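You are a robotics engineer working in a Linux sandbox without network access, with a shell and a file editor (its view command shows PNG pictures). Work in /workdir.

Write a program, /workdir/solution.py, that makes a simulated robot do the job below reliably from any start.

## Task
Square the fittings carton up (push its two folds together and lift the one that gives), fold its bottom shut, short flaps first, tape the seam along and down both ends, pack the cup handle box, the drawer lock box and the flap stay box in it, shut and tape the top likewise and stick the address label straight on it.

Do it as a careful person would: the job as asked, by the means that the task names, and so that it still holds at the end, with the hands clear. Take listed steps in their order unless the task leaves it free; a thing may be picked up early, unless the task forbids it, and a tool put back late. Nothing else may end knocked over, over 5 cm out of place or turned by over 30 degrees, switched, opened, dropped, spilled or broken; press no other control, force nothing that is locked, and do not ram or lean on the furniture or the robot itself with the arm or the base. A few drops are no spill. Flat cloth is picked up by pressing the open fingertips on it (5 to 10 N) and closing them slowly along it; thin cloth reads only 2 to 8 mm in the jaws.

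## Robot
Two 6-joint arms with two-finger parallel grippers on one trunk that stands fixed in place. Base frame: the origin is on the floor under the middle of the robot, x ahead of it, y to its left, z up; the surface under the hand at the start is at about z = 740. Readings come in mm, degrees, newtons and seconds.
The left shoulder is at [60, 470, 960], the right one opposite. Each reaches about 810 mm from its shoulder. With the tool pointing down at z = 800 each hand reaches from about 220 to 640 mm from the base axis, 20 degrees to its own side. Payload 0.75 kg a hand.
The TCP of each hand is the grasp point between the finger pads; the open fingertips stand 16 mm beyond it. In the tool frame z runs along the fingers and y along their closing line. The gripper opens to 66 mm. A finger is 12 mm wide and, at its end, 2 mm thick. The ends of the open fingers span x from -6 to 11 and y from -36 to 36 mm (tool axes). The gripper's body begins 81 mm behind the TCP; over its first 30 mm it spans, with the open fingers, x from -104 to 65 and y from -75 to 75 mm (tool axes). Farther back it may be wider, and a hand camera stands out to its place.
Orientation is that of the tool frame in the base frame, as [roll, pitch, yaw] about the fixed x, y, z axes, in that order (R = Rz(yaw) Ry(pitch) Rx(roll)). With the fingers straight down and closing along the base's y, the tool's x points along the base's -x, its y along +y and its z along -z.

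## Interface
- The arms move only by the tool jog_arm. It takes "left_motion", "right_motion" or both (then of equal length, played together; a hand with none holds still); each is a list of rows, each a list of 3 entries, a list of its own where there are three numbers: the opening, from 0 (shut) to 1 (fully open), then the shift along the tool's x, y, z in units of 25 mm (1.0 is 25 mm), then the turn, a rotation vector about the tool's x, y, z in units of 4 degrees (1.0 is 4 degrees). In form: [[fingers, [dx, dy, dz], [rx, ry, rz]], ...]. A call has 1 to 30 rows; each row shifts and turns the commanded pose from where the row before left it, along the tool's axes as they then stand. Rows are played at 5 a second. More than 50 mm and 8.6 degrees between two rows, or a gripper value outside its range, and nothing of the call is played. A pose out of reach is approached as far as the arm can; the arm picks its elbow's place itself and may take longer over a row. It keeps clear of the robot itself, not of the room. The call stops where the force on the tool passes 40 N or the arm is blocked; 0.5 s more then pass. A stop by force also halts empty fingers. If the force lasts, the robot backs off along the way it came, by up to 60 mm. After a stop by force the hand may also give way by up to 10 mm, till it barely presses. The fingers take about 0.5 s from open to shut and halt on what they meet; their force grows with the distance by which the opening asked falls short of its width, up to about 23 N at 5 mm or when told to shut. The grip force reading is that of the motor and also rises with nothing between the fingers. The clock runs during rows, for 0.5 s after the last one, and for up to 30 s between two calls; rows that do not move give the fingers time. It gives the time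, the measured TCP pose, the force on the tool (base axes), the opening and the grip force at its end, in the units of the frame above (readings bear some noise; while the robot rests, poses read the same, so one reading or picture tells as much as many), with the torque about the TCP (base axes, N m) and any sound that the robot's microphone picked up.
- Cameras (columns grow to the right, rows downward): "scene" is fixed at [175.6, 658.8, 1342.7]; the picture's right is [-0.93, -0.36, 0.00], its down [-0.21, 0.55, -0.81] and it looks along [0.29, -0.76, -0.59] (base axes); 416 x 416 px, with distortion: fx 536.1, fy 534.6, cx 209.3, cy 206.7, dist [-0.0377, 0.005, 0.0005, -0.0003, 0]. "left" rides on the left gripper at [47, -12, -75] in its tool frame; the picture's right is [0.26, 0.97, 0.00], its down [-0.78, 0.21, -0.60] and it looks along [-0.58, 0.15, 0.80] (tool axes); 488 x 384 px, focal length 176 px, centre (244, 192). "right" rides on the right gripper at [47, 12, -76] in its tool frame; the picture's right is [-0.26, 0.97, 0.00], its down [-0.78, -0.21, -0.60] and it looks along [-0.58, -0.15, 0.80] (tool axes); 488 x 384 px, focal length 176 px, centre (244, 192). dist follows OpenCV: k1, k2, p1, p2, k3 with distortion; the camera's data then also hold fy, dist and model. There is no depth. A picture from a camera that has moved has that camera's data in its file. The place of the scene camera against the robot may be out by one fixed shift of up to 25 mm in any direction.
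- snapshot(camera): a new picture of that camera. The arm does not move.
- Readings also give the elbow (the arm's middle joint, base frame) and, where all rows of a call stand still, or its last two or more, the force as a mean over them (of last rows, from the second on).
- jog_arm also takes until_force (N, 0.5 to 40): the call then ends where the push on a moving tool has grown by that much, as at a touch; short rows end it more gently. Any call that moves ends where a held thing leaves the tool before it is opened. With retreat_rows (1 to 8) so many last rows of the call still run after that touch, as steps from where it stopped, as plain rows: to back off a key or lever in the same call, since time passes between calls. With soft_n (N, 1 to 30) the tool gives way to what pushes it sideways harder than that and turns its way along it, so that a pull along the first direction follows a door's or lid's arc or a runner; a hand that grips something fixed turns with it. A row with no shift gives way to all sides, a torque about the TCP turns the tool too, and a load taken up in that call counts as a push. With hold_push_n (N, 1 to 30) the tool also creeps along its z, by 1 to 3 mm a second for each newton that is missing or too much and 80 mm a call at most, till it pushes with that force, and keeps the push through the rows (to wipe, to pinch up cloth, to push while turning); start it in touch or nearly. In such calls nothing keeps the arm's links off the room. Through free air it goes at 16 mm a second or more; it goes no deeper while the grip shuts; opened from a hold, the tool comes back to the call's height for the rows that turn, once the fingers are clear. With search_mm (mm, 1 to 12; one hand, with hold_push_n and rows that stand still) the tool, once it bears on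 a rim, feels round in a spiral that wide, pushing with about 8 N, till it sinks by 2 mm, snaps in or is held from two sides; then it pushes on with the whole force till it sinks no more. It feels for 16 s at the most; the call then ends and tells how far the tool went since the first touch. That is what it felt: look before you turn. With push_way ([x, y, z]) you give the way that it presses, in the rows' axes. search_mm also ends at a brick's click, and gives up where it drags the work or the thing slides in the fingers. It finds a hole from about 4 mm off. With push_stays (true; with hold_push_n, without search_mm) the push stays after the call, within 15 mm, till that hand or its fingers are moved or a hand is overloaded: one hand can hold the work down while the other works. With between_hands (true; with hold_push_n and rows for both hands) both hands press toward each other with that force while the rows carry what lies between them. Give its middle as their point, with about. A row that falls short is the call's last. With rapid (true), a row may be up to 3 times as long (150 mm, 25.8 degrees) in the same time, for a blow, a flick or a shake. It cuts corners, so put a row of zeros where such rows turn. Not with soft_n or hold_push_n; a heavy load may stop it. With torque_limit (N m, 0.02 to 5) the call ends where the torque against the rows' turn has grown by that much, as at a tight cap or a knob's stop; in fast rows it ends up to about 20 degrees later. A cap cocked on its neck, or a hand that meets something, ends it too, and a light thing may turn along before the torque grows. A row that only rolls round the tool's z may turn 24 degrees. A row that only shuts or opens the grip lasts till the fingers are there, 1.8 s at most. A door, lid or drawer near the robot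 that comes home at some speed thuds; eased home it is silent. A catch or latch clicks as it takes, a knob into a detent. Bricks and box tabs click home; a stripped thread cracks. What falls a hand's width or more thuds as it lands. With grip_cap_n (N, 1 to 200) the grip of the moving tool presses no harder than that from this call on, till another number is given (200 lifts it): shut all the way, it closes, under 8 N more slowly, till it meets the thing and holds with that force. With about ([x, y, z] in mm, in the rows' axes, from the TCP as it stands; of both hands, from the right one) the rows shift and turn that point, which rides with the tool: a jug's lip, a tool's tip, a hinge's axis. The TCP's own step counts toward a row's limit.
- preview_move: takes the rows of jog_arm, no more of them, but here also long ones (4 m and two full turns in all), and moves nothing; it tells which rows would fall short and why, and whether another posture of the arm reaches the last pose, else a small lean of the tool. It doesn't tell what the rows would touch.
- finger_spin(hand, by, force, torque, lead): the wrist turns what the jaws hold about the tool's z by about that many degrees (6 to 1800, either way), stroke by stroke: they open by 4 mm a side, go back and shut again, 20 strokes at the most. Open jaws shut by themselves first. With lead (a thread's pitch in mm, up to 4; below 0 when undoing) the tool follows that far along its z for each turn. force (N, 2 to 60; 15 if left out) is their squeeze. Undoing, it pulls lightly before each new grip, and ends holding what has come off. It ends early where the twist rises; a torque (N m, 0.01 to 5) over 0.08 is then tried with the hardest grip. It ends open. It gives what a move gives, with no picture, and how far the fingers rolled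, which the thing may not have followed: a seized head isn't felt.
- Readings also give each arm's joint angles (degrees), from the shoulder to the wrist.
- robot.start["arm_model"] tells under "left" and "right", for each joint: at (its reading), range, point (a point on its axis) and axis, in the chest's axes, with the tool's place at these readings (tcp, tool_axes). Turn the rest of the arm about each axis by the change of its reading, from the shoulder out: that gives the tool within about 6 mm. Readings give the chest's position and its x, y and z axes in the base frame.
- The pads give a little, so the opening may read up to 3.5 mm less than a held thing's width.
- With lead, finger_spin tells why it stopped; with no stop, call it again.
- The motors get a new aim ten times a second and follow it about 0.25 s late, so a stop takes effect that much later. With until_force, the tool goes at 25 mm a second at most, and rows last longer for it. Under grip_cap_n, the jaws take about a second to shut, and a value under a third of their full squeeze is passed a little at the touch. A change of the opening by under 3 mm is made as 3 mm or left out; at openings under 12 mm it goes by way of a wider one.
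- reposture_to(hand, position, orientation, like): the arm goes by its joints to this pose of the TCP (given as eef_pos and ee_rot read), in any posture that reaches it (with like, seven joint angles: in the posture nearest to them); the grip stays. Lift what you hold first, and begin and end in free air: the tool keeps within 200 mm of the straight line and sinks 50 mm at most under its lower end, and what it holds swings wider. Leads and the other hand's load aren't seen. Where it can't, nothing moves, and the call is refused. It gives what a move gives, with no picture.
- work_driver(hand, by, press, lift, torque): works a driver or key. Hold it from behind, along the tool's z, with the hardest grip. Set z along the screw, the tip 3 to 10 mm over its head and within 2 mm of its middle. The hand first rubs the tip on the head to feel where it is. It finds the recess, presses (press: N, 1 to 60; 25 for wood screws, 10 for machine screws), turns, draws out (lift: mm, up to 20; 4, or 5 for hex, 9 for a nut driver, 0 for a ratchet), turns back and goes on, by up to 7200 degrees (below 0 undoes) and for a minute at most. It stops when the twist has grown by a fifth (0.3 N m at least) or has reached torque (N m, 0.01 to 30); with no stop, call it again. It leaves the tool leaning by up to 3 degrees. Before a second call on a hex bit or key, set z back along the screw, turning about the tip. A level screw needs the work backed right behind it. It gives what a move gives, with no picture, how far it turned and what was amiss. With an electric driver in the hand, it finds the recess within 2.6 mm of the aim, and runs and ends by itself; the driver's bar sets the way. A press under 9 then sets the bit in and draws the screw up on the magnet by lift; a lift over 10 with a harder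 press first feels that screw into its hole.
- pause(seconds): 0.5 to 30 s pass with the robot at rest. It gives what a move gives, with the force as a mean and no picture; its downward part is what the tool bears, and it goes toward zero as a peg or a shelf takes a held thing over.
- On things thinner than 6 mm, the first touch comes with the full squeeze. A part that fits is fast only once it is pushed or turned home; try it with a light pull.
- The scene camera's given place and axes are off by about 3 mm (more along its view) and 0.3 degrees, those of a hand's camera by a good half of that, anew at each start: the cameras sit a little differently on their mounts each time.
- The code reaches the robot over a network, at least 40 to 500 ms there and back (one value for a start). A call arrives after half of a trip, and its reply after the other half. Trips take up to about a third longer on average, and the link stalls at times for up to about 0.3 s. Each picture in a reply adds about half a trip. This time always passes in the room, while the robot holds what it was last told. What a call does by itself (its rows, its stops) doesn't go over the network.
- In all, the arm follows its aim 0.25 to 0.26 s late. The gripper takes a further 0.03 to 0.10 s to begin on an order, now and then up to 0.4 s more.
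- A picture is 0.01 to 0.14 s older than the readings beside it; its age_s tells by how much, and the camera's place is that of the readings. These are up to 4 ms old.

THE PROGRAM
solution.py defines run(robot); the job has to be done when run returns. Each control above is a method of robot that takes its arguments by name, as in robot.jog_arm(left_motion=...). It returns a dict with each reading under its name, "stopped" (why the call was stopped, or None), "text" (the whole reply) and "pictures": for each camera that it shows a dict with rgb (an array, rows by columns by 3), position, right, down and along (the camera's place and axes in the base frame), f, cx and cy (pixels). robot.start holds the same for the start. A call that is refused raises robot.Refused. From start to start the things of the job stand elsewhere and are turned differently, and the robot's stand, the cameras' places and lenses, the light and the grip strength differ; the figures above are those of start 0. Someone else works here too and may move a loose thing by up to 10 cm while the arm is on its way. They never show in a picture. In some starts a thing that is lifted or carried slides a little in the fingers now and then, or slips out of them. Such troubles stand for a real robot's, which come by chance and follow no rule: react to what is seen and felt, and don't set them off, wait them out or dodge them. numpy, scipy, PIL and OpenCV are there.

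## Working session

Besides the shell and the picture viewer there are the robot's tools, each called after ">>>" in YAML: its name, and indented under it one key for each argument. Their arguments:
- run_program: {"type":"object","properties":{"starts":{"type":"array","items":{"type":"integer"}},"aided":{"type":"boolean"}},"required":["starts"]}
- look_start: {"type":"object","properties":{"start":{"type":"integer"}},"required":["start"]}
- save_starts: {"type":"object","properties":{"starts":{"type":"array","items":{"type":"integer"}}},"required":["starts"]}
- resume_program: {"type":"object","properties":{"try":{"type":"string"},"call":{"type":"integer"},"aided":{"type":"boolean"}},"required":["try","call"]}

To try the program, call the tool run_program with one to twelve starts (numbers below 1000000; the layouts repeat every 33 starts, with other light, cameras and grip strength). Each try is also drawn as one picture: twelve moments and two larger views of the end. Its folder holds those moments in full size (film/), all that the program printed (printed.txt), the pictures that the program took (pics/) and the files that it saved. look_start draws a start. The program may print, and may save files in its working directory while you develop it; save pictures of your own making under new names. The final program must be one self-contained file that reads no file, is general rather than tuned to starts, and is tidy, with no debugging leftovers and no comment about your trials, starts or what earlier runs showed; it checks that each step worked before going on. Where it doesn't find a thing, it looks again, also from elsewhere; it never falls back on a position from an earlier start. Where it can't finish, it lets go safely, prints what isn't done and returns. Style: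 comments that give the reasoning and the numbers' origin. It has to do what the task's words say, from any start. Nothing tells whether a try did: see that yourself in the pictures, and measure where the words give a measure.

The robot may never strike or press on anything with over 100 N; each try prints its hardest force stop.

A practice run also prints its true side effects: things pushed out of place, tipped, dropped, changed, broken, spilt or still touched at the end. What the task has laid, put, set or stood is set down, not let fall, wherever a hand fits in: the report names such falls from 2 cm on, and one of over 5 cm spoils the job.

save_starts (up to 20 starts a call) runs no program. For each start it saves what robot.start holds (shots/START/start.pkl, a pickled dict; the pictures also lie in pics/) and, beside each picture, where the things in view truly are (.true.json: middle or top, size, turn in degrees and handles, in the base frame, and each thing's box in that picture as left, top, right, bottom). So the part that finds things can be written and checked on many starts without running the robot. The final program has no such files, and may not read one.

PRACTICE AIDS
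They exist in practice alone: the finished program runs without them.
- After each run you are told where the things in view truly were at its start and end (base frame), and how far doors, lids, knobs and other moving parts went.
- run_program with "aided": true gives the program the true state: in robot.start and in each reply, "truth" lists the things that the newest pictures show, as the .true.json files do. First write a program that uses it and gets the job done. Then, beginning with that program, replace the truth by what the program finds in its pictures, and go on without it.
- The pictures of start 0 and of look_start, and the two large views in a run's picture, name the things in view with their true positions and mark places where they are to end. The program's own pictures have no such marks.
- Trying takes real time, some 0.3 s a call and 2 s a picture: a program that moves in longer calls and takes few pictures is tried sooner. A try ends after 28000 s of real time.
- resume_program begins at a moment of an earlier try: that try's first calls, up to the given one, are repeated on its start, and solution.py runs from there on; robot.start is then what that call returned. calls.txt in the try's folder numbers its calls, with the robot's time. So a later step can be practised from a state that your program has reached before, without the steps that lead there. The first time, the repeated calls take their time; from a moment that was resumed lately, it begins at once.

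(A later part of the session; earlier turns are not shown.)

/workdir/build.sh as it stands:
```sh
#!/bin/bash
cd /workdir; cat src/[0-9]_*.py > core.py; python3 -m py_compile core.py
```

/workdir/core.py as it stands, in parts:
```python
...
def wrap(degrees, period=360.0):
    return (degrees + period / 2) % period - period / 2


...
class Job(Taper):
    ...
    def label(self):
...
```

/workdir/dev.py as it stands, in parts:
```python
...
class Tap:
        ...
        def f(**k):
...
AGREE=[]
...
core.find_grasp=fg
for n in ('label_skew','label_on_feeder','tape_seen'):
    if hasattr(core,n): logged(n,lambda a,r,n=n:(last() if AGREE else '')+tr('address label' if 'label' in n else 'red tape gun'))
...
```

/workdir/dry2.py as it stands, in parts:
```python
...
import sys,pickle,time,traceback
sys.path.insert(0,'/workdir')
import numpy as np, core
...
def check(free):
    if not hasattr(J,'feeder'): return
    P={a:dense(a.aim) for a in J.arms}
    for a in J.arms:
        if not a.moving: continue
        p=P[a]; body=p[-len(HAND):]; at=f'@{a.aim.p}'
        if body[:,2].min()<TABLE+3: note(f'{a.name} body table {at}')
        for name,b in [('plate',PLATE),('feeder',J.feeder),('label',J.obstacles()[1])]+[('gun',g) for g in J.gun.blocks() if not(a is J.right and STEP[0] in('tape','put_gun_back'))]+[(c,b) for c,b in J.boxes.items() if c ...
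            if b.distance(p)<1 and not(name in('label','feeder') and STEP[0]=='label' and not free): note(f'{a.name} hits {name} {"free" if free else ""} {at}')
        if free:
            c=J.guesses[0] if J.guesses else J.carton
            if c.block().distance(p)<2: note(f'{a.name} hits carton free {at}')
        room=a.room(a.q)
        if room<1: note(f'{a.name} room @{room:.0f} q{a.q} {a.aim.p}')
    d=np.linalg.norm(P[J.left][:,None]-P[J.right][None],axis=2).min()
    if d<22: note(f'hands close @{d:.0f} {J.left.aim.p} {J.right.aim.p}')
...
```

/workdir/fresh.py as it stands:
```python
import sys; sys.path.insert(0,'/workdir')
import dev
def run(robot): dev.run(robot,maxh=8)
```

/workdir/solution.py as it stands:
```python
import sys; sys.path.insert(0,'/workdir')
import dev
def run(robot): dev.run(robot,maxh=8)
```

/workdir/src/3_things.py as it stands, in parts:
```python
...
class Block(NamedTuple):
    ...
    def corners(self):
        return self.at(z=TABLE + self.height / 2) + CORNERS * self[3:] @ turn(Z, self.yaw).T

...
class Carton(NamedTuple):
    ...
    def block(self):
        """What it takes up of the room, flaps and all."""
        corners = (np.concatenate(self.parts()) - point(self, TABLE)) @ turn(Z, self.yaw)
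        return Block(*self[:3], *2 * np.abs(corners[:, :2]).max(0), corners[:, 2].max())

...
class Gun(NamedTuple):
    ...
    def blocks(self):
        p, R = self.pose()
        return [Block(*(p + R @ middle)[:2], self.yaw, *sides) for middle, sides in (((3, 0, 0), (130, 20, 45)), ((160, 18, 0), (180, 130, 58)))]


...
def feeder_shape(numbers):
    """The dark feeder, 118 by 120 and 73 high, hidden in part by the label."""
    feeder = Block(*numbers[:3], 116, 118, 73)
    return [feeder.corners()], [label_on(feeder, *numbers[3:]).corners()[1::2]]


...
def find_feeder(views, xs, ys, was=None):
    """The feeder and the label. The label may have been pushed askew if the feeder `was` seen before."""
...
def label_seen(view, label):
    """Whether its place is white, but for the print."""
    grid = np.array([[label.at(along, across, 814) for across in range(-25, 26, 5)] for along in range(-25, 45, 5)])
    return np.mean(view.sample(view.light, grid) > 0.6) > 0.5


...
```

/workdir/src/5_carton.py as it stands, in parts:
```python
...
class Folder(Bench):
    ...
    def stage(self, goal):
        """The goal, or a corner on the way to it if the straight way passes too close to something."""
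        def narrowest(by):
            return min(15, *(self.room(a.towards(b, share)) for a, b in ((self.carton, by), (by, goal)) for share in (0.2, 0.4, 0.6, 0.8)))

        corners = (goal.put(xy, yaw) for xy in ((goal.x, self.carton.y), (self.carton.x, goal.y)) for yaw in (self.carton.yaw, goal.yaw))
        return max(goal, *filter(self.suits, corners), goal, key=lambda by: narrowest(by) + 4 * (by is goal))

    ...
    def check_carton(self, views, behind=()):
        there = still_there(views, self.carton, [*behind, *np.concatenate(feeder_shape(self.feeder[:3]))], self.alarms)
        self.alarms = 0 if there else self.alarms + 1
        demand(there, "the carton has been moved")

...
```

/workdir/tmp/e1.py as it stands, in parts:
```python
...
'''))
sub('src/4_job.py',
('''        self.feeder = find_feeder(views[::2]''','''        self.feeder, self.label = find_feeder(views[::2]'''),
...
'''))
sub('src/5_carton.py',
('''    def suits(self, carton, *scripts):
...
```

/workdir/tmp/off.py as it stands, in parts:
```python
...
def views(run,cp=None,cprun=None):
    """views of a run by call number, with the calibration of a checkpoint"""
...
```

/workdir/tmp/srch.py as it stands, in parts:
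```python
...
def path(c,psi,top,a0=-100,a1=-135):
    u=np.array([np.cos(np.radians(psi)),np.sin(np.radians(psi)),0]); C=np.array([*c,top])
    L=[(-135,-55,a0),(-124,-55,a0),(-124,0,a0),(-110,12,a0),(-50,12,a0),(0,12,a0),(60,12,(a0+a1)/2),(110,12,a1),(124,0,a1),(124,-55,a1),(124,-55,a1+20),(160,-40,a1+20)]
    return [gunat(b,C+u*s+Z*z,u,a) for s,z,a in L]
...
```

```bash
cd /workdir && python3 - <<'E'
import sys; sys.path.insert(0,'/workdir')
from tmp.sub import sub
sub('src/5_carton.py',('''max(goal, *filter(self.suits, corners), goal, key''','''max([goal, *filter(self.suits, corners)], key'''))
sub('dev.py',("'label_on_feeder'","'label_seen'"))
E
sed -n 80,150p dry2.py; cat dryall.sh
```

```text
Hands.bear=bear
Body.pose=lambda s,a:(a.aim.p,a.aim.R) if a.aim else _pose(s,a)
_stock=Body.take_stock
Body.take_stock=lambda s,*a:None if s.left.aim else _stock(s)
_reck=Body.reckon
Body.reckon=lambda s,a:None if a.aim else _reck(s,a)
_demand=demand
def dem(c,t):
    if not any(x in t for x in('jaws','left the fingers')): _demand(c,t)
core.demand=dem
def cal(arms,views):
    if SEED>=10:
        for a in arms: a.offset=np.clip(WORLD.r.normal(0,1,6),-2,2)*[1,.3,.3,2.2,2,3]
    return 300
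core.calibrate=cal
core.find_table=lambda v:WORLD.edge
core.find_feeder=lambda *a,**k:WORLD.feeder
core.find_box=lambda v,c,f,near=None,**k:near or J.boxes.get(c) or WORLD.boxes[c]
core.find_gun=lambda v,c,near=None:near or WORLD.gun
core.find_flat_carton=lambda v:WORLD.carton
core.find_carton=lambda v,*e,**k:e[0]
core.still_there=lambda *a:True
for extra in getattr(sys.modules.get('dryx') or __import__('dryx'),'PATCH'): extra(core,lambda:J)
def wrapstep(name):
    f=getattr(Job,name)
    def g(s,*a,**k):
        old=STEP[0]; STEP[0]=name
        if name in('park','take'): s.busy=a[0]
        if V: print('  ',name,*a,np.array(getattr(s,'carton',())),f"t{STAT['t']:.0f}")
        try: return f(s,*a,**k)
        finally: STEP[0]=old if name in('park','take','see') else name
    g.__name__=name; setattr(Job,name,g)
for n in 'prepare park take square roll true_up fold_short_flaps fold_long_flaps tape pack label put_gun_back'.split(): wrapstep(n)
_wd=Job.withdraw
LAST=[]
def wd(s): print('   last shove',*LAST); raise SystemExit
Job.withdraw=wd
if __name__=='__main__':
  for k in [int(a) for a in sys.argv[1:] if a!='-v'] or range(33):
    WORLD=world(k); NOTES.clear(); STEP[0]=''; STAT.update(t=0,calls=0,pics=0,rep=0); t0=time.time(); J=Job(Fake()); ok='ok'
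    try: J.prepare(); J.finish()
    except SystemExit: ok='FAILED'
    except Exception: ok='CRASH'; traceback.print_exc()
    print(k,ok,{a:round(b) for a,b in STAT.items()},f'cpu {time.time()-t0:.0f}')
    for n in NOTES: print(n[1])
#!/bin/bash
cd /workdir; ./build.sh; python3 dry2.py $(seq 0 2 32) > tmp/a.txt 2>&1 & python3 dry2.py $(seq 1 2 32) > tmp/b.txt 2>&1; wait
cat tmp/a.txt tmp/b.txt | grep -v "roll: left hits plate  @\[2[56]" | sed "s/{'t': \([0-9]*\).*'rep': \([0-9]*\)}/t\1/; s/  */ /g; s/ cpu.*//" | cut -c1-130 | awk '/ ok /{ok=ok" "$1; last=$1; next} /^ !!/{print "  ["last"]"$0; next} /FAILED|CRASH/{last=$1} {print} END{print "ok:"ok}'
```

```bash
cd /workdir && sed -i "s/core.find_feeder=lambda \*a,\*\*k:WORLD.feeder/core.find_feeder=lambda *a,**k:(WORLD.feeder,label_on(WORLD.feeder))/; s/tape pack label put_gun_back/tape pack address put_gun_back/; s/STEP\[0\]=='label'/STEP[0]=='address'/" dry2.py && sed -i 's/label_on_feeder/label_seen/' dryx.py && ./build.sh && cat > tmp/lb.py <<'E'
import sys; sys.path.insert(0,'/workdir/tmp')
from off import *
import re,os
for d in sorted(glob.glob('/workdir/runs/10[79]_*')+glob.glob('/workdir/runs/099_*')):
    ov=sorted(glob.glob(d+'/my/ov_*find_feeder.jpg')); ns=[int(re.search(r'ov_(\d+)',os.path.basename(o))[1]) for o in ov]; ns=[n for n in ns if n>100][:2]
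    if not ns: continue
    cps=sorted(int(os.path.basename(f)[:-4]) for f in glob.glob(d+'/cp/*.pkl')); cp=max(c for c in cps if c<ns[0])
    job,V=views(os.path.basename(d),cp); f=job.feeder
    for n in ns:
        v=V[n]; t=v.truth['address label']; t0=time.time()
        try: F,L=find_feeder([v],(f.x-110,f.x+110),(f.y-110,f.y+110),f)
        except Hitch as e: print(d[-12:],n,'fail'); continue
        print(d[-12:],n,np.round(F[:3]),np.round(L[:3]),label_seen(v,L),'true',t['centre'][:2],round(wrap(t['yaw']+90,180)),np.round(dev.AGREE[-3:-1],2),'%.0fs'%(time.time()-t0))
E
python3 tmp/lb.py 2>&1 | cut -c1-150
```

```text
099_start164 528 [538. 190.  28.] [515. 178.  28.] True true [512.0, 178.0] 29 [0.8 0.8] 0s
099_start165 582 [589.  90.  -2.] [556.  91.   0.] True true [555.0, 90.0] 0 [0.8 0.7] 0s
099_start167 511 [524. 105. -36.] [503. 121. -36.] True true [506.0, 119.0] -36 [0.7 0.7] 0s
099_start167 532 [529. 101. -37.] [469.  20.  43.] True true [470.0, 107.0] 41 [0.8 0.6] 0s
099_start168 588 [530. 111.   8.] [504. 107.   8.] True true [500.0, 106.0] 8 [0.8 0.8] 0s
099_start169 522 [584. 144.   1.] [558. 144.   1.] True true [555.0, 140.0] 0 [0.8 0.8] 0s
107_start147 636 [481.  87.  -8.] [456.  91.  -8.] True true [447.0, 97.0] -8 [0.7 0.7] 0s
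107_start163 569 [512.  58.  25.] [488.  47.  25.] True true [488.0, 48.0] 26 [0.8 0.7] 0s
107_start163 585 [520.  62.  25.] [490.  48.  25.] True true [488.0, 48.0] 26 [0.8 0.7] 0s
107_start173 591 [578. 180.  -1.] [552. 181.  -1.] True true [549.0, 184.0] -1 [0.8 0.8] 0s
109_start170 797 [480.  13.  -6.] [463.  41. -45.] True true [468.0, 47.0] -44 [0.8 0.5] 0s
109_start170 848 [474.  12.  -4.] [454.  51. -36.] True true [459.0, 62.0] -42 [0.6 0.4] 0s
109_start174 705 [599. 130.  14.] [574. 123.  14.] True true [569.0, 120.0] 15 [0.8 0.7] 0s
109_start176 530 [575. 201.   4.] [549. 199.   4.] True true [543.0, 199.0] 4 [0.8 0.8] 0s
109_start177 515 [670.  73. -25.] [641.  86. -25.] True true [638.0, 91.0] -24 [0.8 0.7] 0s
109_start178 513 [635. 187.  -1.] [609. 187.  -1.] True true [605.0, 190.0] 0 [0.8 0.8] 0s
109_start179 556 [645.  62.  -6.] [620.  65.  -6.] True true [622.0, 61.0] -8 [0.8 0.7] 0s
109_start181 572 [634.  86.  12.] [601.  79.  14.] True true [599.0, 84.0] 14 [0.8 0.7] 0s
109_start182 520 [492.  87.  11.] [466.  82.  11.] True true [463.0, 76.0] 11 [0.8 0.8] 0s
```

```bash
cd /workdir && time (timeout 560 ./dryall.sh | grep -v "right hits gun\|room @")
```

```text
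Traceback (most recent call last):
 File "/workdir/dry2.py", line 120, in <module>
 try: J.prepare(); J.finish()
 ~~~~~~~~~^^
 File "/workdir/dry2.py", line 109, in g
 try: return f(s,*a,**k)
 ~^^^^^^^^^^
 File "/workdir/core.py", line 2073, in prepare
 self.attempt(self.survey)
 ~~~~~~~~~~~~^^^^^^^^^^^^^
 File "/workdir/core.py", line 1043, in attempt
 return step(*arguments)
 File "/workdir/core.py", line 1069, in survey
 self.boxes = {colour: find_box(views[2::2], colour, self.screen) for colour in BOXES}
 ^^^^^^^^^^^
 File "/workdir/core.py", line 1074, in screen
 return [*np.concatenate(feeder_shape(self.feeder[:3])), *(block.corners() for block in self.gun.blocks())]
 ~~~~~~~~~~~~~~^^^^^^^^^^^^^^^^^^^^^^^^^^^^^^^
ValueError: all the input array dimensions except for the concatenation axis must match exactly, but along dimension 1, the array 
Traceback (most recent call last):
 File "/workdir/dry2.py", line 120, in <module>
 try: J.prepare(); J.finish()
 ~~~~~~~~~^^
 File "/workdir/dry2.py", line 109, in g
 try: return f(s,*a,**k)
 ~^^^^^^^^^^
 File "/workdir/core.py", line 2073, in prepare
 self.attempt(self.survey)
 ~~~~~~~~~~~~^^^^^^^^^^^^^
 File "/workdir/core.py", line 1043, in attempt
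 return step(*arguments)
 File "/workdir/core.py", line 1069, in survey
 self.boxes = {colour: find_box(views[2::2], colour, self.screen) for colour in BOXES}
 ^^^^^^^^^^^
 File "/workdir/core.py", line 1074, in screen
 return [*np.concatenate(feeder_shape(self.feeder[:3])), *(block.corners() for block in self.gun.blocks())]
 ~~~~~~~~~~~~~~^^^^^^^^^^^^^^^^^^^^^^^^^^^^^^^
ValueError: all the input array dimensions except for the concatenation axis must match exactly, but along dimension 1, the array 
Traceback (most recent call last):
 File "/workdir/dry2.py", line 120, in <module>
 try: J.prepare(); J.finish()
 ~~~~~~~~~^^
 File "/workdir/dry2.py", line 109, in g
 try: return f(s,*a,**k)
 ~^^^^^^^^^^
 File "/workdir/core.py", line 2073, in prepare
 self.attempt(self.survey)
 ~~~~~~~~~~~~^^^^^^^^^^^^^
 File "/workdir/core.py", line 1043, in attempt
 return step(*arguments)
 File "/workdir/core.py", line 1069, in survey
 self.boxes = {colour: find_box(views[2::2], colour, self.screen) for colour in BOXES}
 ^^^^^^^^^^^
 File "/workdir/core.py", line 1074, in screen
 return [*np.concatenate(feeder_shape(self.feeder[:3])), *(block.corners() for block in self.gun.blocks())]
 ~~~~~~~~~~~~~~^^^^^^^^^^^^^^^^^^^^^^^^^^^^^^^
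ValueError: all the input array dimensions except for the concatenation axis must match exactly, but along dimension 1, the array 
Traceback (most recent call last):
 File "/workdir/dry2.py", line 120, in <module>
 try: J.prepare(); J.finish()
 ~~~~~~~~~^^
 File "/workdir/dry2.py", line 109, in g
 try: return f(s,*a,**k)
 ~^^^^^^^^^^
 File "/workdir/core.py", line 2073, in prepare
 self.attempt(self.survey)
 ~~~~~~~~~~~~^^^^^^^^^^^^^
 File "/workdir/core.py", line 1043, in attempt
 return step(*arguments)
 File "/workdir/core.py", line 1069, in survey
 self.boxes = {colour: find_box(views[2::2], colour, self.screen) for colour in BOXES}
 ^^^^^^^^^^^
 File "/workdir/core.py", line 1074, in screen
 return [*np.concatenate(feeder_shape(self.feeder[:3])), *(block.corners() for block in self.gun.blocks())]
 ~~~~~~~~~~~~~~^^^^^^^^^^^^^^^^^^^^^^^^^^^^^^^
ValueError: all the input array dimensions except for the concatenation axis must match exactly, but along dimension 1, the array 
Traceback (most recent call last):
 File "/workdir/dry2.py", line 120, in <module>
 try: J.prepare(); J.finish()
 ~~~~~~~~~^^
 File "/workdir/dry2.py", line 109, in g
 try: return f(s,*a,**k)
 ~^^^^^^^^^^
 File "/workdir/core.py", line 2073, in prepare
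 self.attempt(self.survey)
 ~~~~~~~~~~~~^^^^^^^^^^^^^
 File "/workdir/core.py", line 1043, in attempt
 return step(*arguments)
 File "/workdir/core.py", line 1069, in survey
 self.boxes = {colour: find_box(views[2::2], colour, self.screen) for colour in BOXES}
 ^^^^^^^^^^^
 File "/workdir/core.py", line 1074, in screen
 return [*np.concatenate(feeder_shape(self.feeder[:3])), *(block.corners() for block in self.gun.blocks())]
 ~~~~~~~~~~~~~~^^^^^^^^^^^^^^^^^^^^^^^^^^^^^^^
ValueError: all the input array dimensions except for the concatenation axis must match exactly, but along dimension 1, the array 
Traceback (most recent call last):
 File "/workdir/dry2.py", line 120, in <module>
 try: J.prepare(); J.finish()
 ~~~~~~~~~^^
 File "/workdir/dry2.py", line 109, in g
 try: return f(s,*a,**k)
 ~^^^^^^^^^^
 File "/workdir/core.py", line 2073, in prepare
 self.attempt(self.survey)
 ~~~~~~~~~~~~^^^^^^^^^^^^^
 File "/workdir/core.py", line 1043, in attempt
 return step(*arguments)
 File "/workdir/core.py", line 1069, in survey
 self.boxes = {colour: find_box(views[2::2], colour, self.screen) for colour in BOXES}
 ^^^^^^^^^^^
 File "/workdir/core.py", line 1074, in screen
 return [*np.concatenate(feeder_shape(self.feeder[:3])), *(block.corners() for block in self.gun.blocks())]
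 ~~~~~~~~~~~~~~^^^^^^^^^^^^^^^^^^^^^^^^^^^^^^^
ValueError: all the input array dimensions except for the concatenation axis must match exactly, but along dimension 1, the array 
Traceback (most recent call last):
 File "/workdir/dry2.py", line 120, in <module>
 try: J.prepare(); J.finish()
 ~~~~~~~~~^^
 File "/workdir/dry2.py", line 109, in g
 try: return f(s,*a,**k)
 ~^^^^^^^^^^
 File "/workdir/core.py", line 2073, in prepare
 self.attempt(self.survey)
 ~~~~~~~~~~~~^^^^^^^^^^^^^
 File "/workdir/core.py", line 1043, in attempt
 return step(*arguments)
 File "/workdir/core.py", line 1069, in survey
 self.boxes = {colour: find_box(views[2::2], colour, self.screen) for colour in BOXES}
 ^^^^^^^^^^^
 File "/workdir/core.py", line 1074, in screen
 return [*np.concatenate(feeder_shape(self.feeder[:3])), *(block.corners() for block in self.gun.blocks())]
 ~~~~~~~~~~~~~~^^^^^^^^^^^^^^^^^^^^^^^^^^^^^^^
ValueError: all the input array dimensions except for the concatenation axis must match exactly, but along dimension 1, the array 
Traceback (most recent call last):
 File "/workdir/dry2.py", line 120, in <module>
 try: J.prepare(); J.finish()
 ~~~~~~~~~^^
 File "/workdir/dry2.py", line 109, in g
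 try: return f(s,*a,**k)
 ~^^^^^^^^^^
 File "/workdir/core.py", line 2073, in prepare
 self.attempt(self.survey)
 ~~~~~~~~~~~~^^^^^^^^^^^^^
 File "/workdir/core.py", line 1043, in attempt
 return step(*arguments)
 File "/workdir/core.py", line 1069, in survey
 self.boxes = {colour: find_box(views[2::2], colour, self.screen) for colour in BOXES}
 ^^^^^^^^^^^
 File "/workdir/core.py", line 1074, in screen
 return [*np.concatenate(feeder_shape(self.feeder[:3])), *(block.corners() for block in self.gun.blocks())]
 ~~~~~~~~~~~~~~^^^^^^^^^^^^^^^^^^^^^^^^^^^^^^^
ValueError: all the input array dimensions except for the concatenation axis must match exactly, but along dimension 1, the array 
Traceback (most recent call last):
 File "/workdir/dry2.py", line 120, in <module>
 try: J.prepare(); J.finish()
 ~~~~~~~~~^^
 File "/workdir/dry2.py", line 109, in g
 try: return f(s,*a,**k)
 ~^^^^^^^^^^
 File "/workdir/core.py", line 2073, in prepare
 self.attempt(self.survey)
 ~~~~~~~~~~~~^^^^^^^^^^^^^
 File "/workdir/core.py", line 1043, in attempt
 return step(*arguments)
 File "/workdir/core.py", line 1069, in survey
 self.boxes = {colour: find_box(views[2::2], colour, self.screen) for colour in BOXES}
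 ^^^^^^^^^^^
 File "/workdir/core.py", line 1074, in screen
 return [*np.concatenate(feeder_shape(self.feeder[:3])), *(block.corners() for block in self.gun.blocks())]
 ~~~~~~~~~~~~~~^^^^^^^^^^^^^^^^^^^^^^^^^^^^^^^
ValueError: all the input array dimensions except for the concatenation axis must match exactly, but along dimension 1, the array 
Traceback (most recent call last):
 File "/workdir/dry2.py", line 120, in <module>
 try: J.prepare(); J.finish()
 ~~~~~~~~~^^
 File "/workdir/dry2.py", line 109, in g
 try: return f(s,*a,**k)
 ~^^^^^^^^^^
 File "/workdir/core.py", line 2073, in prepare
 self.attempt(self.survey)
 ~~~~~~~~~~~~^^^^^^^^^^^^^
 File "/workdir/core.py", line 1043, in attempt
 return step(*arguments)
 File "/workdir/core.py", line 1069, in survey
 self.boxes = {colour: find_box(views[2::2], colour, self.screen) for colour in BOXES}
 ^^^^^^^^^^^
 File "/workdir/core.py", line 1074, in screen
 return [*np.concatenate(feeder_shape(self.feeder[:3])), *(block.corners() for block in self.gun.blocks())]
 ~~~~~~~~~~~~~~^^^^^^^^^^^^^^^^^^^^^^^^^^^^^^^
ValueError: all the input array dimensions except for the concatenation axis must match exactly, but along dimension 1, the array 
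Traceback (most recent call last):
 File "/workdir/dry2.py", line 120, in <module>
 try: J.prepare(); J.finish()
 ~~~~~~~~~^^
 File "/workdir/dry2.py", line 109, in g
 try: return f(s,*a,**k)
 ~^^^^^^^^^^
 File "/workdir/core.py", line 2073, in prepare
 self.attempt(self.survey)
 ~~~~~~~~~~~~^^^^^^^^^^^^^
 File "/workdir/core.py", line 1043, in attempt
 return step(*arguments)
 File "/workdir/core.py", line 1069, in survey
 self.boxes = {colour: find_box(views[2::2], colour, self.screen) for colour in BOXES}
 ^^^^^^^^^^^
 File "/workdir/core.py", line 1074, in screen
 return [*np.concatenate(feeder_shape(self.feeder[:3])), *(block.corners() for block in self.gun.blocks())]
 ~~~~~~~~~~~~~~^^^^^^^^^^^^^^^^^^^^^^^^^^^^^^^
ValueError: all the input array dimensions except for the concatenation axis must match exactly, but along dimension 1, the array 
Traceback (most recent call last):
 File "/workdir/dry2.py", line 120, in <module>
 try: J.prepare(); J.finish()
 ~~~~~~~~~^^
 File "/workdir/dry2.py", line 109, in g
 try: return f(s,*a,**k)
 ~^^^^^^^^^^
 File "/workdir/core.py", line 2073, in prepare
 self.attempt(self.survey)
 ~~~~~~~~~~~~^^^^^^^^^^^^^
 File "/workdir/core.py", line 1043, in attempt
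 return step(*arguments)
 File "/workdir/core.py", line 1069, in survey
 self.boxes = {colour: find_box(views[2::2], colour, self.screen) for colour in BOXES}
 ^^^^^^^^^^^
 File "/workdir/core.py", line 1074, in screen
 return [*np.concatenate(feeder_shape(self.feeder[:3])), *(block.corners() for block in self.gun.blocks())]
 ~~~~~~~~~~~~~~^^^^^^^^^^^^^^^^^^^^^^^^^^^^^^^
ValueError: all the input array dimensions except for the concatenation axis must match exactly, but along dimension 1, the array 
Traceback (most recent call last):
 File "/workdir/dry2.py", line 120, in <module>
 try: J.prepare(); J.finish()
 ~~~~~~~~~^^
 File "/workdir/dry2.py", line 109, in g
 try: return f(s,*a,**k)
 ~^^^^^^^^^^
 File "/workdir/core.py", line 2073, in prepare
 self.attempt(self.survey)
 ~~~~~~~~~~~~^^^^^^^^^^^^^
 File "/workdir/core.py", line 1043, in attempt
 return step(*arguments)
 File "/workdir/core.py", line 1069, in survey
 self.boxes = {colour: find_box(views[2::2], colour, self.screen) for colour in BOXES}
 ^^^^^^^^^^^
 File "/workdir/core.py", line 1074, in screen
 return [*np.concatenate(feeder_shape(self.feeder[:3])), *(block.corners() for block in self.gun.blocks())]
 ~~~~~~~~~~~~~~^^^^^^^^^^^^^^^^^^^^^^^^^^^^^^^
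ValueError: all the input array dimensions except for the concatenation axis must match exactly, but along dimension 1, the array 
Traceback (most recent call last):
 File "/workdir/dry2.py", line 120, in <module>
 try: J.prepare(); J.finish()
 ~~~~~~~~~^^
 File "/workdir/dry2.py", line 109, in g
 try: return f(s,*a,**k)
 ~^^^^^^^^^^
 File "/workdir/core.py", line 2073, in prepare
 self.attempt(self.survey)
 ~~~~~~~~~~~~^^^^^^^^^^^^^
 File "/workdir/core.py", line 1043, in attempt
 return step(*arguments)
 File "/workdir/core.py", line 1069, in survey
 self.boxes = {colour: find_box(views[2::2], colour, self.screen) for colour in BOXES}
 ^^^^^^^^^^^
 File "/workdir/core.py", line 1074, in screen
 return [*np.concatenate(feeder_shape(self.feeder[:3])), *(block.corners() for block in self.gun.blocks())]
 ~~~~~~~~~~~~~~^^^^^^^^^^^^^^^^^^^^^^^^^^^^^^^
ValueError: all the input array dimensions except for the concatenation axis must match exactly, but along dimension 1, the array 
Traceback (most recent call last):
 File "/workdir/dry2.py", line 120, in <module>
 try: J.prepare(); J.finish()
 ~~~~~~~~~^^
 File "/workdir/dry2.py", line 109, in g
 try: return f(s,*a,**k)
 ~^^^^^^^^^^
 File "/workdir/core.py", line 2073, in prepare
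 self.attempt(self.survey)
 ~~~~~~~~~~~~^^^^^^^^^^^^^
 File "/workdir/core.py", line 1043, in attempt
 return step(*arguments)
 File "/workdir/core.py", line 1069, in survey
 self.boxes = {colour: find_box(views[2::2], colour, self.screen) for colour in BOXES}
 ^^^^^^^^^^^
 File "/workdir/core.py", line 1074, in screen
 return [*np.concatenate(feeder_shape(self.feeder[:3])), *(block.corners() for block in self.gun.blocks())]
 ~~~~~~~~~~~~~~^^^^^^^^^^^^^^^^^^^^^^^^^^^^^^^
ValueError: all the input array dimensions except for the concatenation axis must match exactly, but along dimension 1, the array 
Traceback (most recent call last):
 File "/workdir/dry2.py", line 120, in <module>
 try: J.prepare(); J.finish()
 ~~~~~~~~~^^
 File "/workdir/dry2.py", line 109, in g
 try: return f(s,*a,**k)
 ~^^^^^^^^^^
 File "/workdir/core.py", line 2073, in prepare
 self.attempt(self.survey)
 ~~~~~~~~~~~~^^^^^^^^^^^^^
 File "/workdir/core.py", line 1043, in attempt
 return step(*arguments)
 File "/workdir/core.py", line 1069, in survey
 self.boxes = {colour: find_box(views[2::2], colour, self.screen) for colour in BOXES}
 ^^^^^^^^^^^
 File "/workdir/core.py", line 1074, in screen
 return [*np.concatenate(feeder_shape(self.feeder[:3])), *(block.corners() for block in self.gun.blocks())]
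 ~~~~~~~~~~~~~~^^^^^^^^^^^^^^^^^^^^^^^^^^^^^^^
ValueError: all the input array dimensions except for the concatenation axis must match exactly, but along dimension 1, the array 
Traceback (most recent call last):
 File "/workdir/dry2.py", line 120, in <module>
 try: J.prepare(); J.finish()
 ~~~~~~~~~^^
 File "/workdir/dry2.py", line 109, in g
 try: return f(s,*a,**k)
 ~^^^^^^^^^^
 File "/workdir/core.py", line 2073, in prepare
 self.attempt(self.survey)
 ~~~~~~~~~~~~^^^^^^^^^^^^^
 File "/workdir/core.py", line 1043, in attempt
 return step(*arguments)
 File "/workdir/core.py", line 1069, in survey
 self.boxes = {colour: find_box(views[2::2], colour, self.screen) for colour in BOXES}
 ^^^^^^^^^^^
 File "/workdir/core.py", line 1074, in screen
 return [*np.concatenate(feeder_shape(self.feeder[:3])), *(block.corners() for block in self.gun.blocks())]
 ~~~~~~~~~~~~~~^^^^^^^^^^^^^^^^^^^^^^^^^^^^^^^
ValueError: all the input array dimensions except for the concatenation axis must match exactly, but along dimension 1, the array 
0 CRASH t21
2 CRASH t21
4 CRASH t21
6 CRASH t21
8 CRASH t21
10 CRASH t21
12 CRASH t21
14 CRASH t21
16 CRASH t21
18 CRASH t21
20 CRASH t21
22 CRASH t21
24 CRASH t21
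26 CRASH t21
28 CRASH t21
30 CRASH t21
32 CRASH t21
Traceback (most recent call last):
 File "/workdir/dry2.py", line 120, in <module>
 try: J.prepare(); J.finish()
 ~~~~~~~~~^^
 File "/workdir/dry2.py", line 109, in g
 try: return f(s,*a,**k)
 ~^^^^^^^^^^
 File "/workdir/core.py", line 2073, in prepare
 self.attempt(self.survey)
 ~~~~~~~~~~~~^^^^^^^^^^^^^
 File "/workdir/core.py", line 1043, in attempt
 return step(*arguments)
 File "/workdir/core.py", line 1069, in survey
 self.boxes = {colour: find_box(views[2::2], colour, self.screen) for colour in BOXES}
 ^^^^^^^^^^^
 File "/workdir/core.py", line 1074, in screen
 return [*np.concatenate(feeder_shape(self.feeder[:3])), *(block.corners() for block in self.gun.blocks())]
 ~~~~~~~~~~~~~~^^^^^^^^^^^^^^^^^^^^^^^^^^^^^^^
ValueError: all the input array dimensions except for the concatenation axis must match exactly, but along dimension 1, the array 
Traceback (most recent call last):
 File "/workdir/dry2.py", line 120, in <module>
 try: J.prepare(); J.finish()
 ~~~~~~~~~^^
 File "/workdir/dry2.py", line 109, in g
 try: return f(s,*a,**k)
 ~^^^^^^^^^^
 File "/workdir/core.py", line 2073, in prepare
 self.attempt(self.survey)
 ~~~~~~~~~~~~^^^^^^^^^^^^^
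 File "/workdir/core.py", line 1043, in attempt
 return step(*arguments)
 File "/workdir/core.py", line 1069, in survey
 self.boxes = {colour: find_box(views[2::2], colour, self.screen) for colour in BOXES}
 ^^^^^^^^^^^
 File "/workdir/core.py", line 1074, in screen
 return [*np.concatenate(feeder_shape(self.feeder[:3])), *(block.corners() for block in self.gun.blocks())]
 ~~~~~~~~~~~~~~^^^^^^^^^^^^^^^^^^^^^^^^^^^^^^^
ValueError: all the input array dimensions except for the concatenation axis must match exactly, but along dimension 1, the array 
Traceback (most recent call last):
 File "/workdir/dry2.py", line 120, in <module>
 try: J.prepare(); J.finish()
 ~~~~~~~~~^^
 File "/workdir/dry2.py", line 109, in g
 try: return f(s,*a,**k)
 ~^^^^^^^^^^
 File "/workdir/core.py", line 2073, in prepare
 self.attempt(self.survey)
 ~~~~~~~~~~~~^^^^^^^^^^^^^
 File "/workdir/core.py", line 1043, in attempt
 return step(*arguments)
 File "/workdir/core.py", line 1069, in survey
 self.boxes = {colour: find_box(views[2::2], colour, self.screen) for colour in BOXES}
 ^^^^^^^^^^^
 File "/workdir/core.py", line 1074, in screen
 return [*np.concatenate(feeder_shape(self.feeder[:3])), *(block.corners() for block in self.gun.blocks())]
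 ~~~~~~~~~~~~~~^^^^^^^^^^^^^^^^^^^^^^^^^^^^^^^
ValueError: all the input array dimensions except for the concatenation axis must match exactly, but along dimension 1, the array 
Traceback (most recent call last):
 File "/workdir/dry2.py", line 120, in <module>
 try: J.prepare(); J.finish()
 ~~~~~~~~~^^
 File "/workdir/dry2.py", line 109, in g
 try: return f(s,*a,**k)
 ~^^^^^^^^^^
 File "/workdir/core.py", line 2073, in prepare
 self.attempt(self.survey)
 ~~~~~~~~~~~~^^^^^^^^^^^^^
 File "/workdir/core.py", line 1043, in attempt
 return step(*arguments)
 File "/workdir/core.py", line 1069, in survey
 self.boxes = {colour: find_box(views[2::2], colour, self.screen) for colour in BOXES}
 ^^^^^^^^^^^
 File "/workdir/core.py", line 1074, in screen
 return [*np.concatenate(feeder_shape(self.feeder[:3])), *(block.corners() for block in self.gun.blocks())]
 ~~~~~~~~~~~~~~^^^^^^^^^^^^^^^^^^^^^^^^^^^^^^^
ValueError: all the input array dimensions except for the concatenation axis must match exactly, but along dimension 1, the array 
Traceback (most recent call last):
 File "/workdir/dry2.py", line 120, in <module>
 try: J.prepare(); J.finish()
 ~~~~~~~~~^^
 File "/workdir/dry2.py", line 109, in g
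 try: return f(s,*a,**k)
 ~^^^^^^^^^^
 File "/workdir/core.py", line 2073, in prepare
 self.attempt(self.survey)
 ~~~~~~~~~~~~^^^^^^^^^^^^^
 File "/workdir/core.py", line 1043, in attempt
 return step(*arguments)
 File "/workdir/core.py", line 1069, in survey
 self.boxes = {colour: find_box(views[2::2], colour, self.screen) for colour in BOXES}
 ^^^^^^^^^^^
 File "/workdir/core.py", line 1074, in screen
 return [*np.concatenate(feeder_shape(self.feeder[:3])), *(block.corners() for block in self.gun.blocks())]
 ~~~~~~~~~~~~~~^^^^^^^^^^^^^^^^^^^^^^^^^^^^^^^
ValueError: all the input array dimensions except for the concatenation axis must match exactly, but along dimension 1, the array 
Traceback (most recent call last):
 File "/workdir/dry2.py", line 120, in <module>
 try: J.prepare(); J.finish()
 ~~~~~~~~~^^
 File "/workdir/dry2.py", line 109, in g
 try: return f(s,*a,**k)
 ~^^^^^^^^^^
 File "/workdir/core.py", line 2073, in prepare
 self.attempt(self.survey)
 ~~~~~~~~~~~~^^^^^^^^^^^^^
 File "/workdir/core.py", line 1043, in attempt
 return step(*arguments)
 File "/workdir/core.py", line 1069, in survey
 self.boxes = {colour: find_box(views[2::2], colour, self.screen) for colour in BOXES}
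 ^^^^^^^^^^^
 File "/workdir/core.py", line 1074, in screen
 return [*np.concatenate(feeder_shape(self.feeder[:3])), *(block.corners() for block in self.gun.blocks())]
 ~~~~~~~~~~~~~~^^^^^^^^^^^^^^^^^^^^^^^^^^^^^^^
ValueError: all the input array dimensions except for the concatenation axis must match exactly, but along dimension 1, the array 
Traceback (most recent call last):
 File "/workdir/dry2.py", line 120, in <module>
 try: J.prepare(); J.finish()
 ~~~~~~~~~^^
 File "/workdir/dry2.py", line 109, in g
 try: return f(s,*a,**k)
 ~^^^^^^^^^^
 File "/workdir/core.py", line 2073, in prepare
 self.attempt(self.survey)
 ~~~~~~~~~~~~^^^^^^^^^^^^^
 File "/workdir/core.py", line 1043, in attempt
 return step(*arguments)
 File "/workdir/core.py", line 1069, in survey
 self.boxes = {colour: find_box(views[2::2], colour, self.screen) for colour in BOXES}
 ^^^^^^^^^^^
 File "/workdir/core.py", line 1074, in screen
 return [*np.concatenate(feeder_shape(self.feeder[:3])), *(block.corners() for block in self.gun.blocks())]
 ~~~~~~~~~~~~~~^^^^^^^^^^^^^^^^^^^^^^^^^^^^^^^
ValueError: all the input array dimensions except for the concatenation axis must match exactly, but along dimension 1, the array 
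Traceback (most recent call last):
 File "/workdir/dry2.py", line 120, in <module>
 try: J.prepare(); J.finish()
 ~~~~~~~~~^^
 File "/workdir/dry2.py", line 109, in g
 try: return f(s,*a,**k)
 ~^^^^^^^^^^
 File "/workdir/core.py", line 2073, in prepare
 self.attempt(self.survey)
 ~~~~~~~~~~~~^^^^^^^^^^^^^
 File "/workdir/core.py", line 1043, in attempt
 return step(*arguments)
 File "/workdir/core.py", line 1069, in survey
 self.boxes = {colour: find_box(views[2::2], colour, self.screen) for colour in BOXES}
 ^^^^^^^^^^^
 File "/workdir/core.py", line 1074, in screen
 return [*np.concatenate(feeder_shape(self.feeder[:3])), *(block.corners() for block in self.gun.blocks())]
 ~~~~~~~~~~~~~~^^^^^^^^^^^^^^^^^^^^^^^^^^^^^^^
ValueError: all the input array dimensions except for the concatenation axis must match exactly, but along dimension 1, the array 
Traceback (most recent call last):
 File "/workdir/dry2.py", line 120, in <module>
 try: J.prepare(); J.finish()
 ~~~~~~~~~^^
 File "/workdir/dry2.py", line 109, in g
 try: return f(s,*a,**k)
 ~^^^^^^^^^^
 File "/workdir/core.py", line 2073, in prepare
 self.attempt(self.survey)
 ~~~~~~~~~~~~^^^^^^^^^^^^^
 File "/workdir/core.py", line 1043, in attempt
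 return step(*arguments)
 File "/workdir/core.py", line 1069, in survey
 self.boxes = {colour: find_box(views[2::2], colour, self.screen) for colour in BOXES}
 ^^^^^^^^^^^
 File "/workdir/core.py", line 1074, in screen
 return [*np.concatenate(feeder_shape(self.feeder[:3])), *(block.corners() for block in self.gun.blocks())]
 ~~~~~~~~~~~~~~^^^^^^^^^^^^^^^^^^^^^^^^^^^^^^^
ValueError: all the input array dimensions except for the concatenation axis must match exactly, but along dimension 1, the array 
Traceback (most recent call last):
 File "/workdir/dry2.py", line 120, in <module>
 try: J.prepare(); J.finish()
 ~~~~~~~~~^^
 File "/workdir/dry2.py", line 109, in g
 try: return f(s,*a,**k)
 ~^^^^^^^^^^
 File "/workdir/core.py", line 2073, in prepare
 self.attempt(self.survey)
 ~~~~~~~~~~~~^^^^^^^^^^^^^
 File "/workdir/core.py", line 1043, in attempt
 return step(*arguments)
 File "/workdir/core.py", line 1069, in survey
 self.boxes = {colour: find_box(views[2::2], colour, self.screen) for colour in BOXES}
 ^^^^^^^^^^^
 File "/workdir/core.py", line 1074, in screen
 return [*np.concatenate(feeder_shape(self.feeder[:3])), *(block.corners() for block in self.gun.blocks())]
 ~~~~~~~~~~~~~~^^^^^^^^^^^^^^^^^^^^^^^^^^^^^^^
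ValueError: all the input array dimensions except for the concatenation axis must match exactly, but along dimension 1, the array 
Traceback (most recent call last):
 File "/workdir/dry2.py", line 120, in <module>
 try: J.prepare(); J.finish()
 ~~~~~~~~~^^
 File "/workdir/dry2.py", line 109, in g
 try: return f(s,*a,**k)
 ~^^^^^^^^^^
 File "/workdir/core.py", line 2073, in prepare
 self.attempt(self.survey)
 ~~~~~~~~~~~~^^^^^^^^^^^^^
 File "/workdir/core.py", line 1043, in attempt
 return step(*arguments)
 File "/workdir/core.py", line 1069, in survey
 self.boxes = {colour: find_box(views[2::2], colour, self.screen) for colour in BOXES}
 ^^^^^^^^^^^
 File "/workdir/core.py", line 1074, in screen
 return [*np.concatenate(feeder_shape(self.feeder[:3])), *(block.corners() for block in self.gun.blocks())]
 ~~~~~~~~~~~~~~^^^^^^^^^^^^^^^^^^^^^^^^^^^^^^^
ValueError: all the input array dimensions except for the concatenation axis must match exactly, but along dimension 1, the array 
Traceback (most recent call last):
 File "/workdir/dry2.py", line 120, in <module>
 try: J.prepare(); J.finish()
 ~~~~~~~~~^^
 File "/workdir/dry2.py", line 109, in g
 try: return f(s,*a,**k)
 ~^^^^^^^^^^
 File "/workdir/core.py", line 2073, in prepare
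 self.attempt(self.survey)
 ~~~~~~~~~~~~^^^^^^^^^^^^^
 File "/workdir/core.py", line 1043, in attempt
 return step(*arguments)
 File "/workdir/core.py", line 1069, in survey
 self.boxes = {colour: find_box(views[2::2], colour, self.screen) for colour in BOXES}
 ^^^^^^^^^^^
 File "/workdir/core.py", line 1074, in screen
 return [*np.concatenate(feeder_shape(self.feeder[:3])), *(block.corners() for block in self.gun.blocks())]
 ~~~~~~~~~~~~~~^^^^^^^^^^^^^^^^^^^^^^^^^^^^^^^
ValueError: all the input array dimensions except for the concatenation axis must match exactly, but along dimension 1, the array 
Traceback (most recent call last):
 File "/workdir/dry2.py", line 120, in <module>
 try: J.prepare(); J.finish()
 ~~~~~~~~~^^
 File "/workdir/dry2.py", line 109, in g
 try: return f(s,*a,**k)
 ~^^^^^^^^^^
 File "/workdir/core.py", line 2073, in prepare
 self.attempt(self.survey)
 ~~~~~~~~~~~~^^^^^^^^^^^^^
 File "/workdir/core.py", line 1043, in attempt
 return step(*arguments)
 File "/workdir/core.py", line 1069, in survey
 self.boxes = {colour: find_box(views[2::2], colour, self.screen) for colour in BOXES}
 ^^^^^^^^^^^
 File "/workdir/core.py", line 1074, in screen
 return [*np.concatenate(feeder_shape(self.feeder[:3])), *(block.corners() for block in self.gun.blocks())]
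 ~~~~~~~~~~~~~~^^^^^^^^^^^^^^^^^^^^^^^^^^^^^^^
ValueError: all the input array dimensions except for the concatenation axis must match exactly, but along dimension 1, the array 
Traceback (most recent call last):
 File "/workdir/dry2.py", line 120, in <module>
 try: J.prepare(); J.finish()
 ~~~~~~~~~^^
 File "/workdir/dry2.py", line 109, in g
 try: return f(s,*a,**k)
 ~^^^^^^^^^^
 File "/workdir/core.py", line 2073, in prepare
 self.attempt(self.survey)
 ~~~~~~~~~~~~^^^^^^^^^^^^^
 File "/workdir/core.py", line 1043, in attempt
 return step(*arguments)
 File "/workdir/core.py", line 1069, in survey
 self.boxes = {colour: find_box(views[2::2], colour, self.screen) for colour in BOXES}
 ^^^^^^^^^^^
 File "/workdir/core.py", line 1074, in screen
 return [*np.concatenate(feeder_shape(self.feeder[:3])), *(block.corners() for block in self.gun.blocks())]
 ~~~~~~~~~~~~~~^^^^^^^^^^^^^^^^^^^^^^^^^^^^^^^
ValueError: all the input array dimensions except for the concatenation axis must match exactly, but along dimension 1, the array 
Traceback (most recent call last):
 File "/workdir/dry2.py", line 120, in <module>
 try: J.prepare(); J.finish()
 ~~~~~~~~~^^
 File "/workdir/dry2.py", line 109, in g
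 try: return f(s,*a,**k)
 ~^^^^^^^^^^
 File "/workdir/core.py", line 2073, in prepare
 self.attempt(self.survey)
 ~~~~~~~~~~~~^^^^^^^^^^^^^
 File "/workdir/core.py", line 1043, in attempt
 return step(*arguments)
 File "/workdir/core.py", line 1069, in survey
 self.boxes = {colour: find_box(views[2::2], colour, self.screen) for colour in BOXES}
 ^^^^^^^^^^^
 File "/workdir/core.py", line 1074, in screen
 return [*np.concatenate(feeder_shape(self.feeder[:3])), *(block.corners() for block in self.gun.blocks())]
 ~~~~~~~~~~~~~~^^^^^^^^^^^^^^^^^^^^^^^^^^^^^^^
ValueError: all the input array dimensions except for the concatenation axis must match exactly, but along dimension 1, the array 
Traceback (most recent call last):
 File "/workdir/dry2.py", line 120, in <module>
 try: J.prepare(); J.finish()
 ~~~~~~~~~^^
 File "/workdir/dry2.py", line 109, in g
 try: return f(s,*a,**k)
 ~^^^^^^^^^^
 File "/workdir/core.py", line 2073, in prepare
 self.attempt(self.survey)
 ~~~~~~~~~~~~^^^^^^^^^^^^^
 File "/workdir/core.py", line 1043, in attempt
 return step(*arguments)
 File "/workdir/core.py", line 1069, in survey
 self.boxes = {colour: find_box(views[2::2], colour, self.screen) for colour in BOXES}
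 ^^^^^^^^^^^
 File "/workdir/core.py", line 1074, in screen
 return [*np.concatenate(feeder_shape(self.feeder[:3])), *(block.corners() for block in self.gun.blocks())]
 ~~~~~~~~~~~~~~^^^^^^^^^^^^^^^^^^^^^^^^^^^^^^^
ValueError: all the input array dimensions except for the concatenation axis must match exactly, but along dimension 1, the array 
1 CRASH t21
3 CRASH t21
5 CRASH t21
7 CRASH t21
9 CRASH t21
11 CRASH t21
13 CRASH t21
15 CRASH t21
17 CRASH t21
19 CRASH t21
21 CRASH t21
23 CRASH t21
25 CRASH t21
27 CRASH t21
29 CRASH t21
31 CRASH t21
ok:
real	0m1.014s
user	0m1.836s
sys	0m0.083s
```

```bash
cd /workdir && grep -n "feeder_shape" src/*.py | cut -c1-60; python3 - <<'E'
import sys; sys.path.insert(0,'/workdir')
from tmp.sub import sub
sub('src/4_job.py',('''[*np.concatenate(feeder_shape(self.feeder[:3])), *(block.corners() for block in self.gun.blocks())]''','''[block.corners() for block in (self.feeder, self.label, *self.gun.blocks())]'''))
sub('src/5_carton.py',('''[*behind, *np.concatenate(feeder_shape(self.feeder[:3]))]''','''[*behind, self.feeder.corners(), self.label.corners()]'''))
E
sed -i 's/END{print "ok:"ok}'"'"'/END{print "ok:"ok}'"'"' | grep -v "right hits gun\\|room @" | tail -30/' dryall.sh; tail -1 dryall.sh | tail -c 120; ./build.sh; timeout 100 python3 dry2.py 5 2>&1 | tail -8 | cut -c1-200
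```

```text
src/3_things.py:168:def feeder_shape(numbers):
src/3_things.py:191:    match = Match(views, [view.darkness(
src/4_job.py:140:        return [*np.concatenate(feeder_shap
src/5_carton.py:105:        there = still_there(views, self.
"  ["last"]"$0; next} /FAILED|CRASH/{last=$1} {print} END{print "ok:"ok}' | grep -v "right hits gun\|room @" | tail -30
5 ok {'t': 1168, 'calls': 435, 'pics': 138, 'rep': 15} cpu 12
   !! prepare: right hits gun  @[ 365. -590.  748.]
```

```bash
cd /workdir && time (timeout 560 ./dryall.sh)
```

```text
ok: 0 2 4 6 8 10 12 14 16 18 20 22 24 26 28 30 32 1 3 5 7 9 11 13 15 17 19 21 23 25 27 29 31
real	4m25.428s
user	7m36.574s
sys	0m20.473s
```

```bash
cd /workdir && ./build.sh && cp fresh.py solution.py
```

```text
(no output)
```

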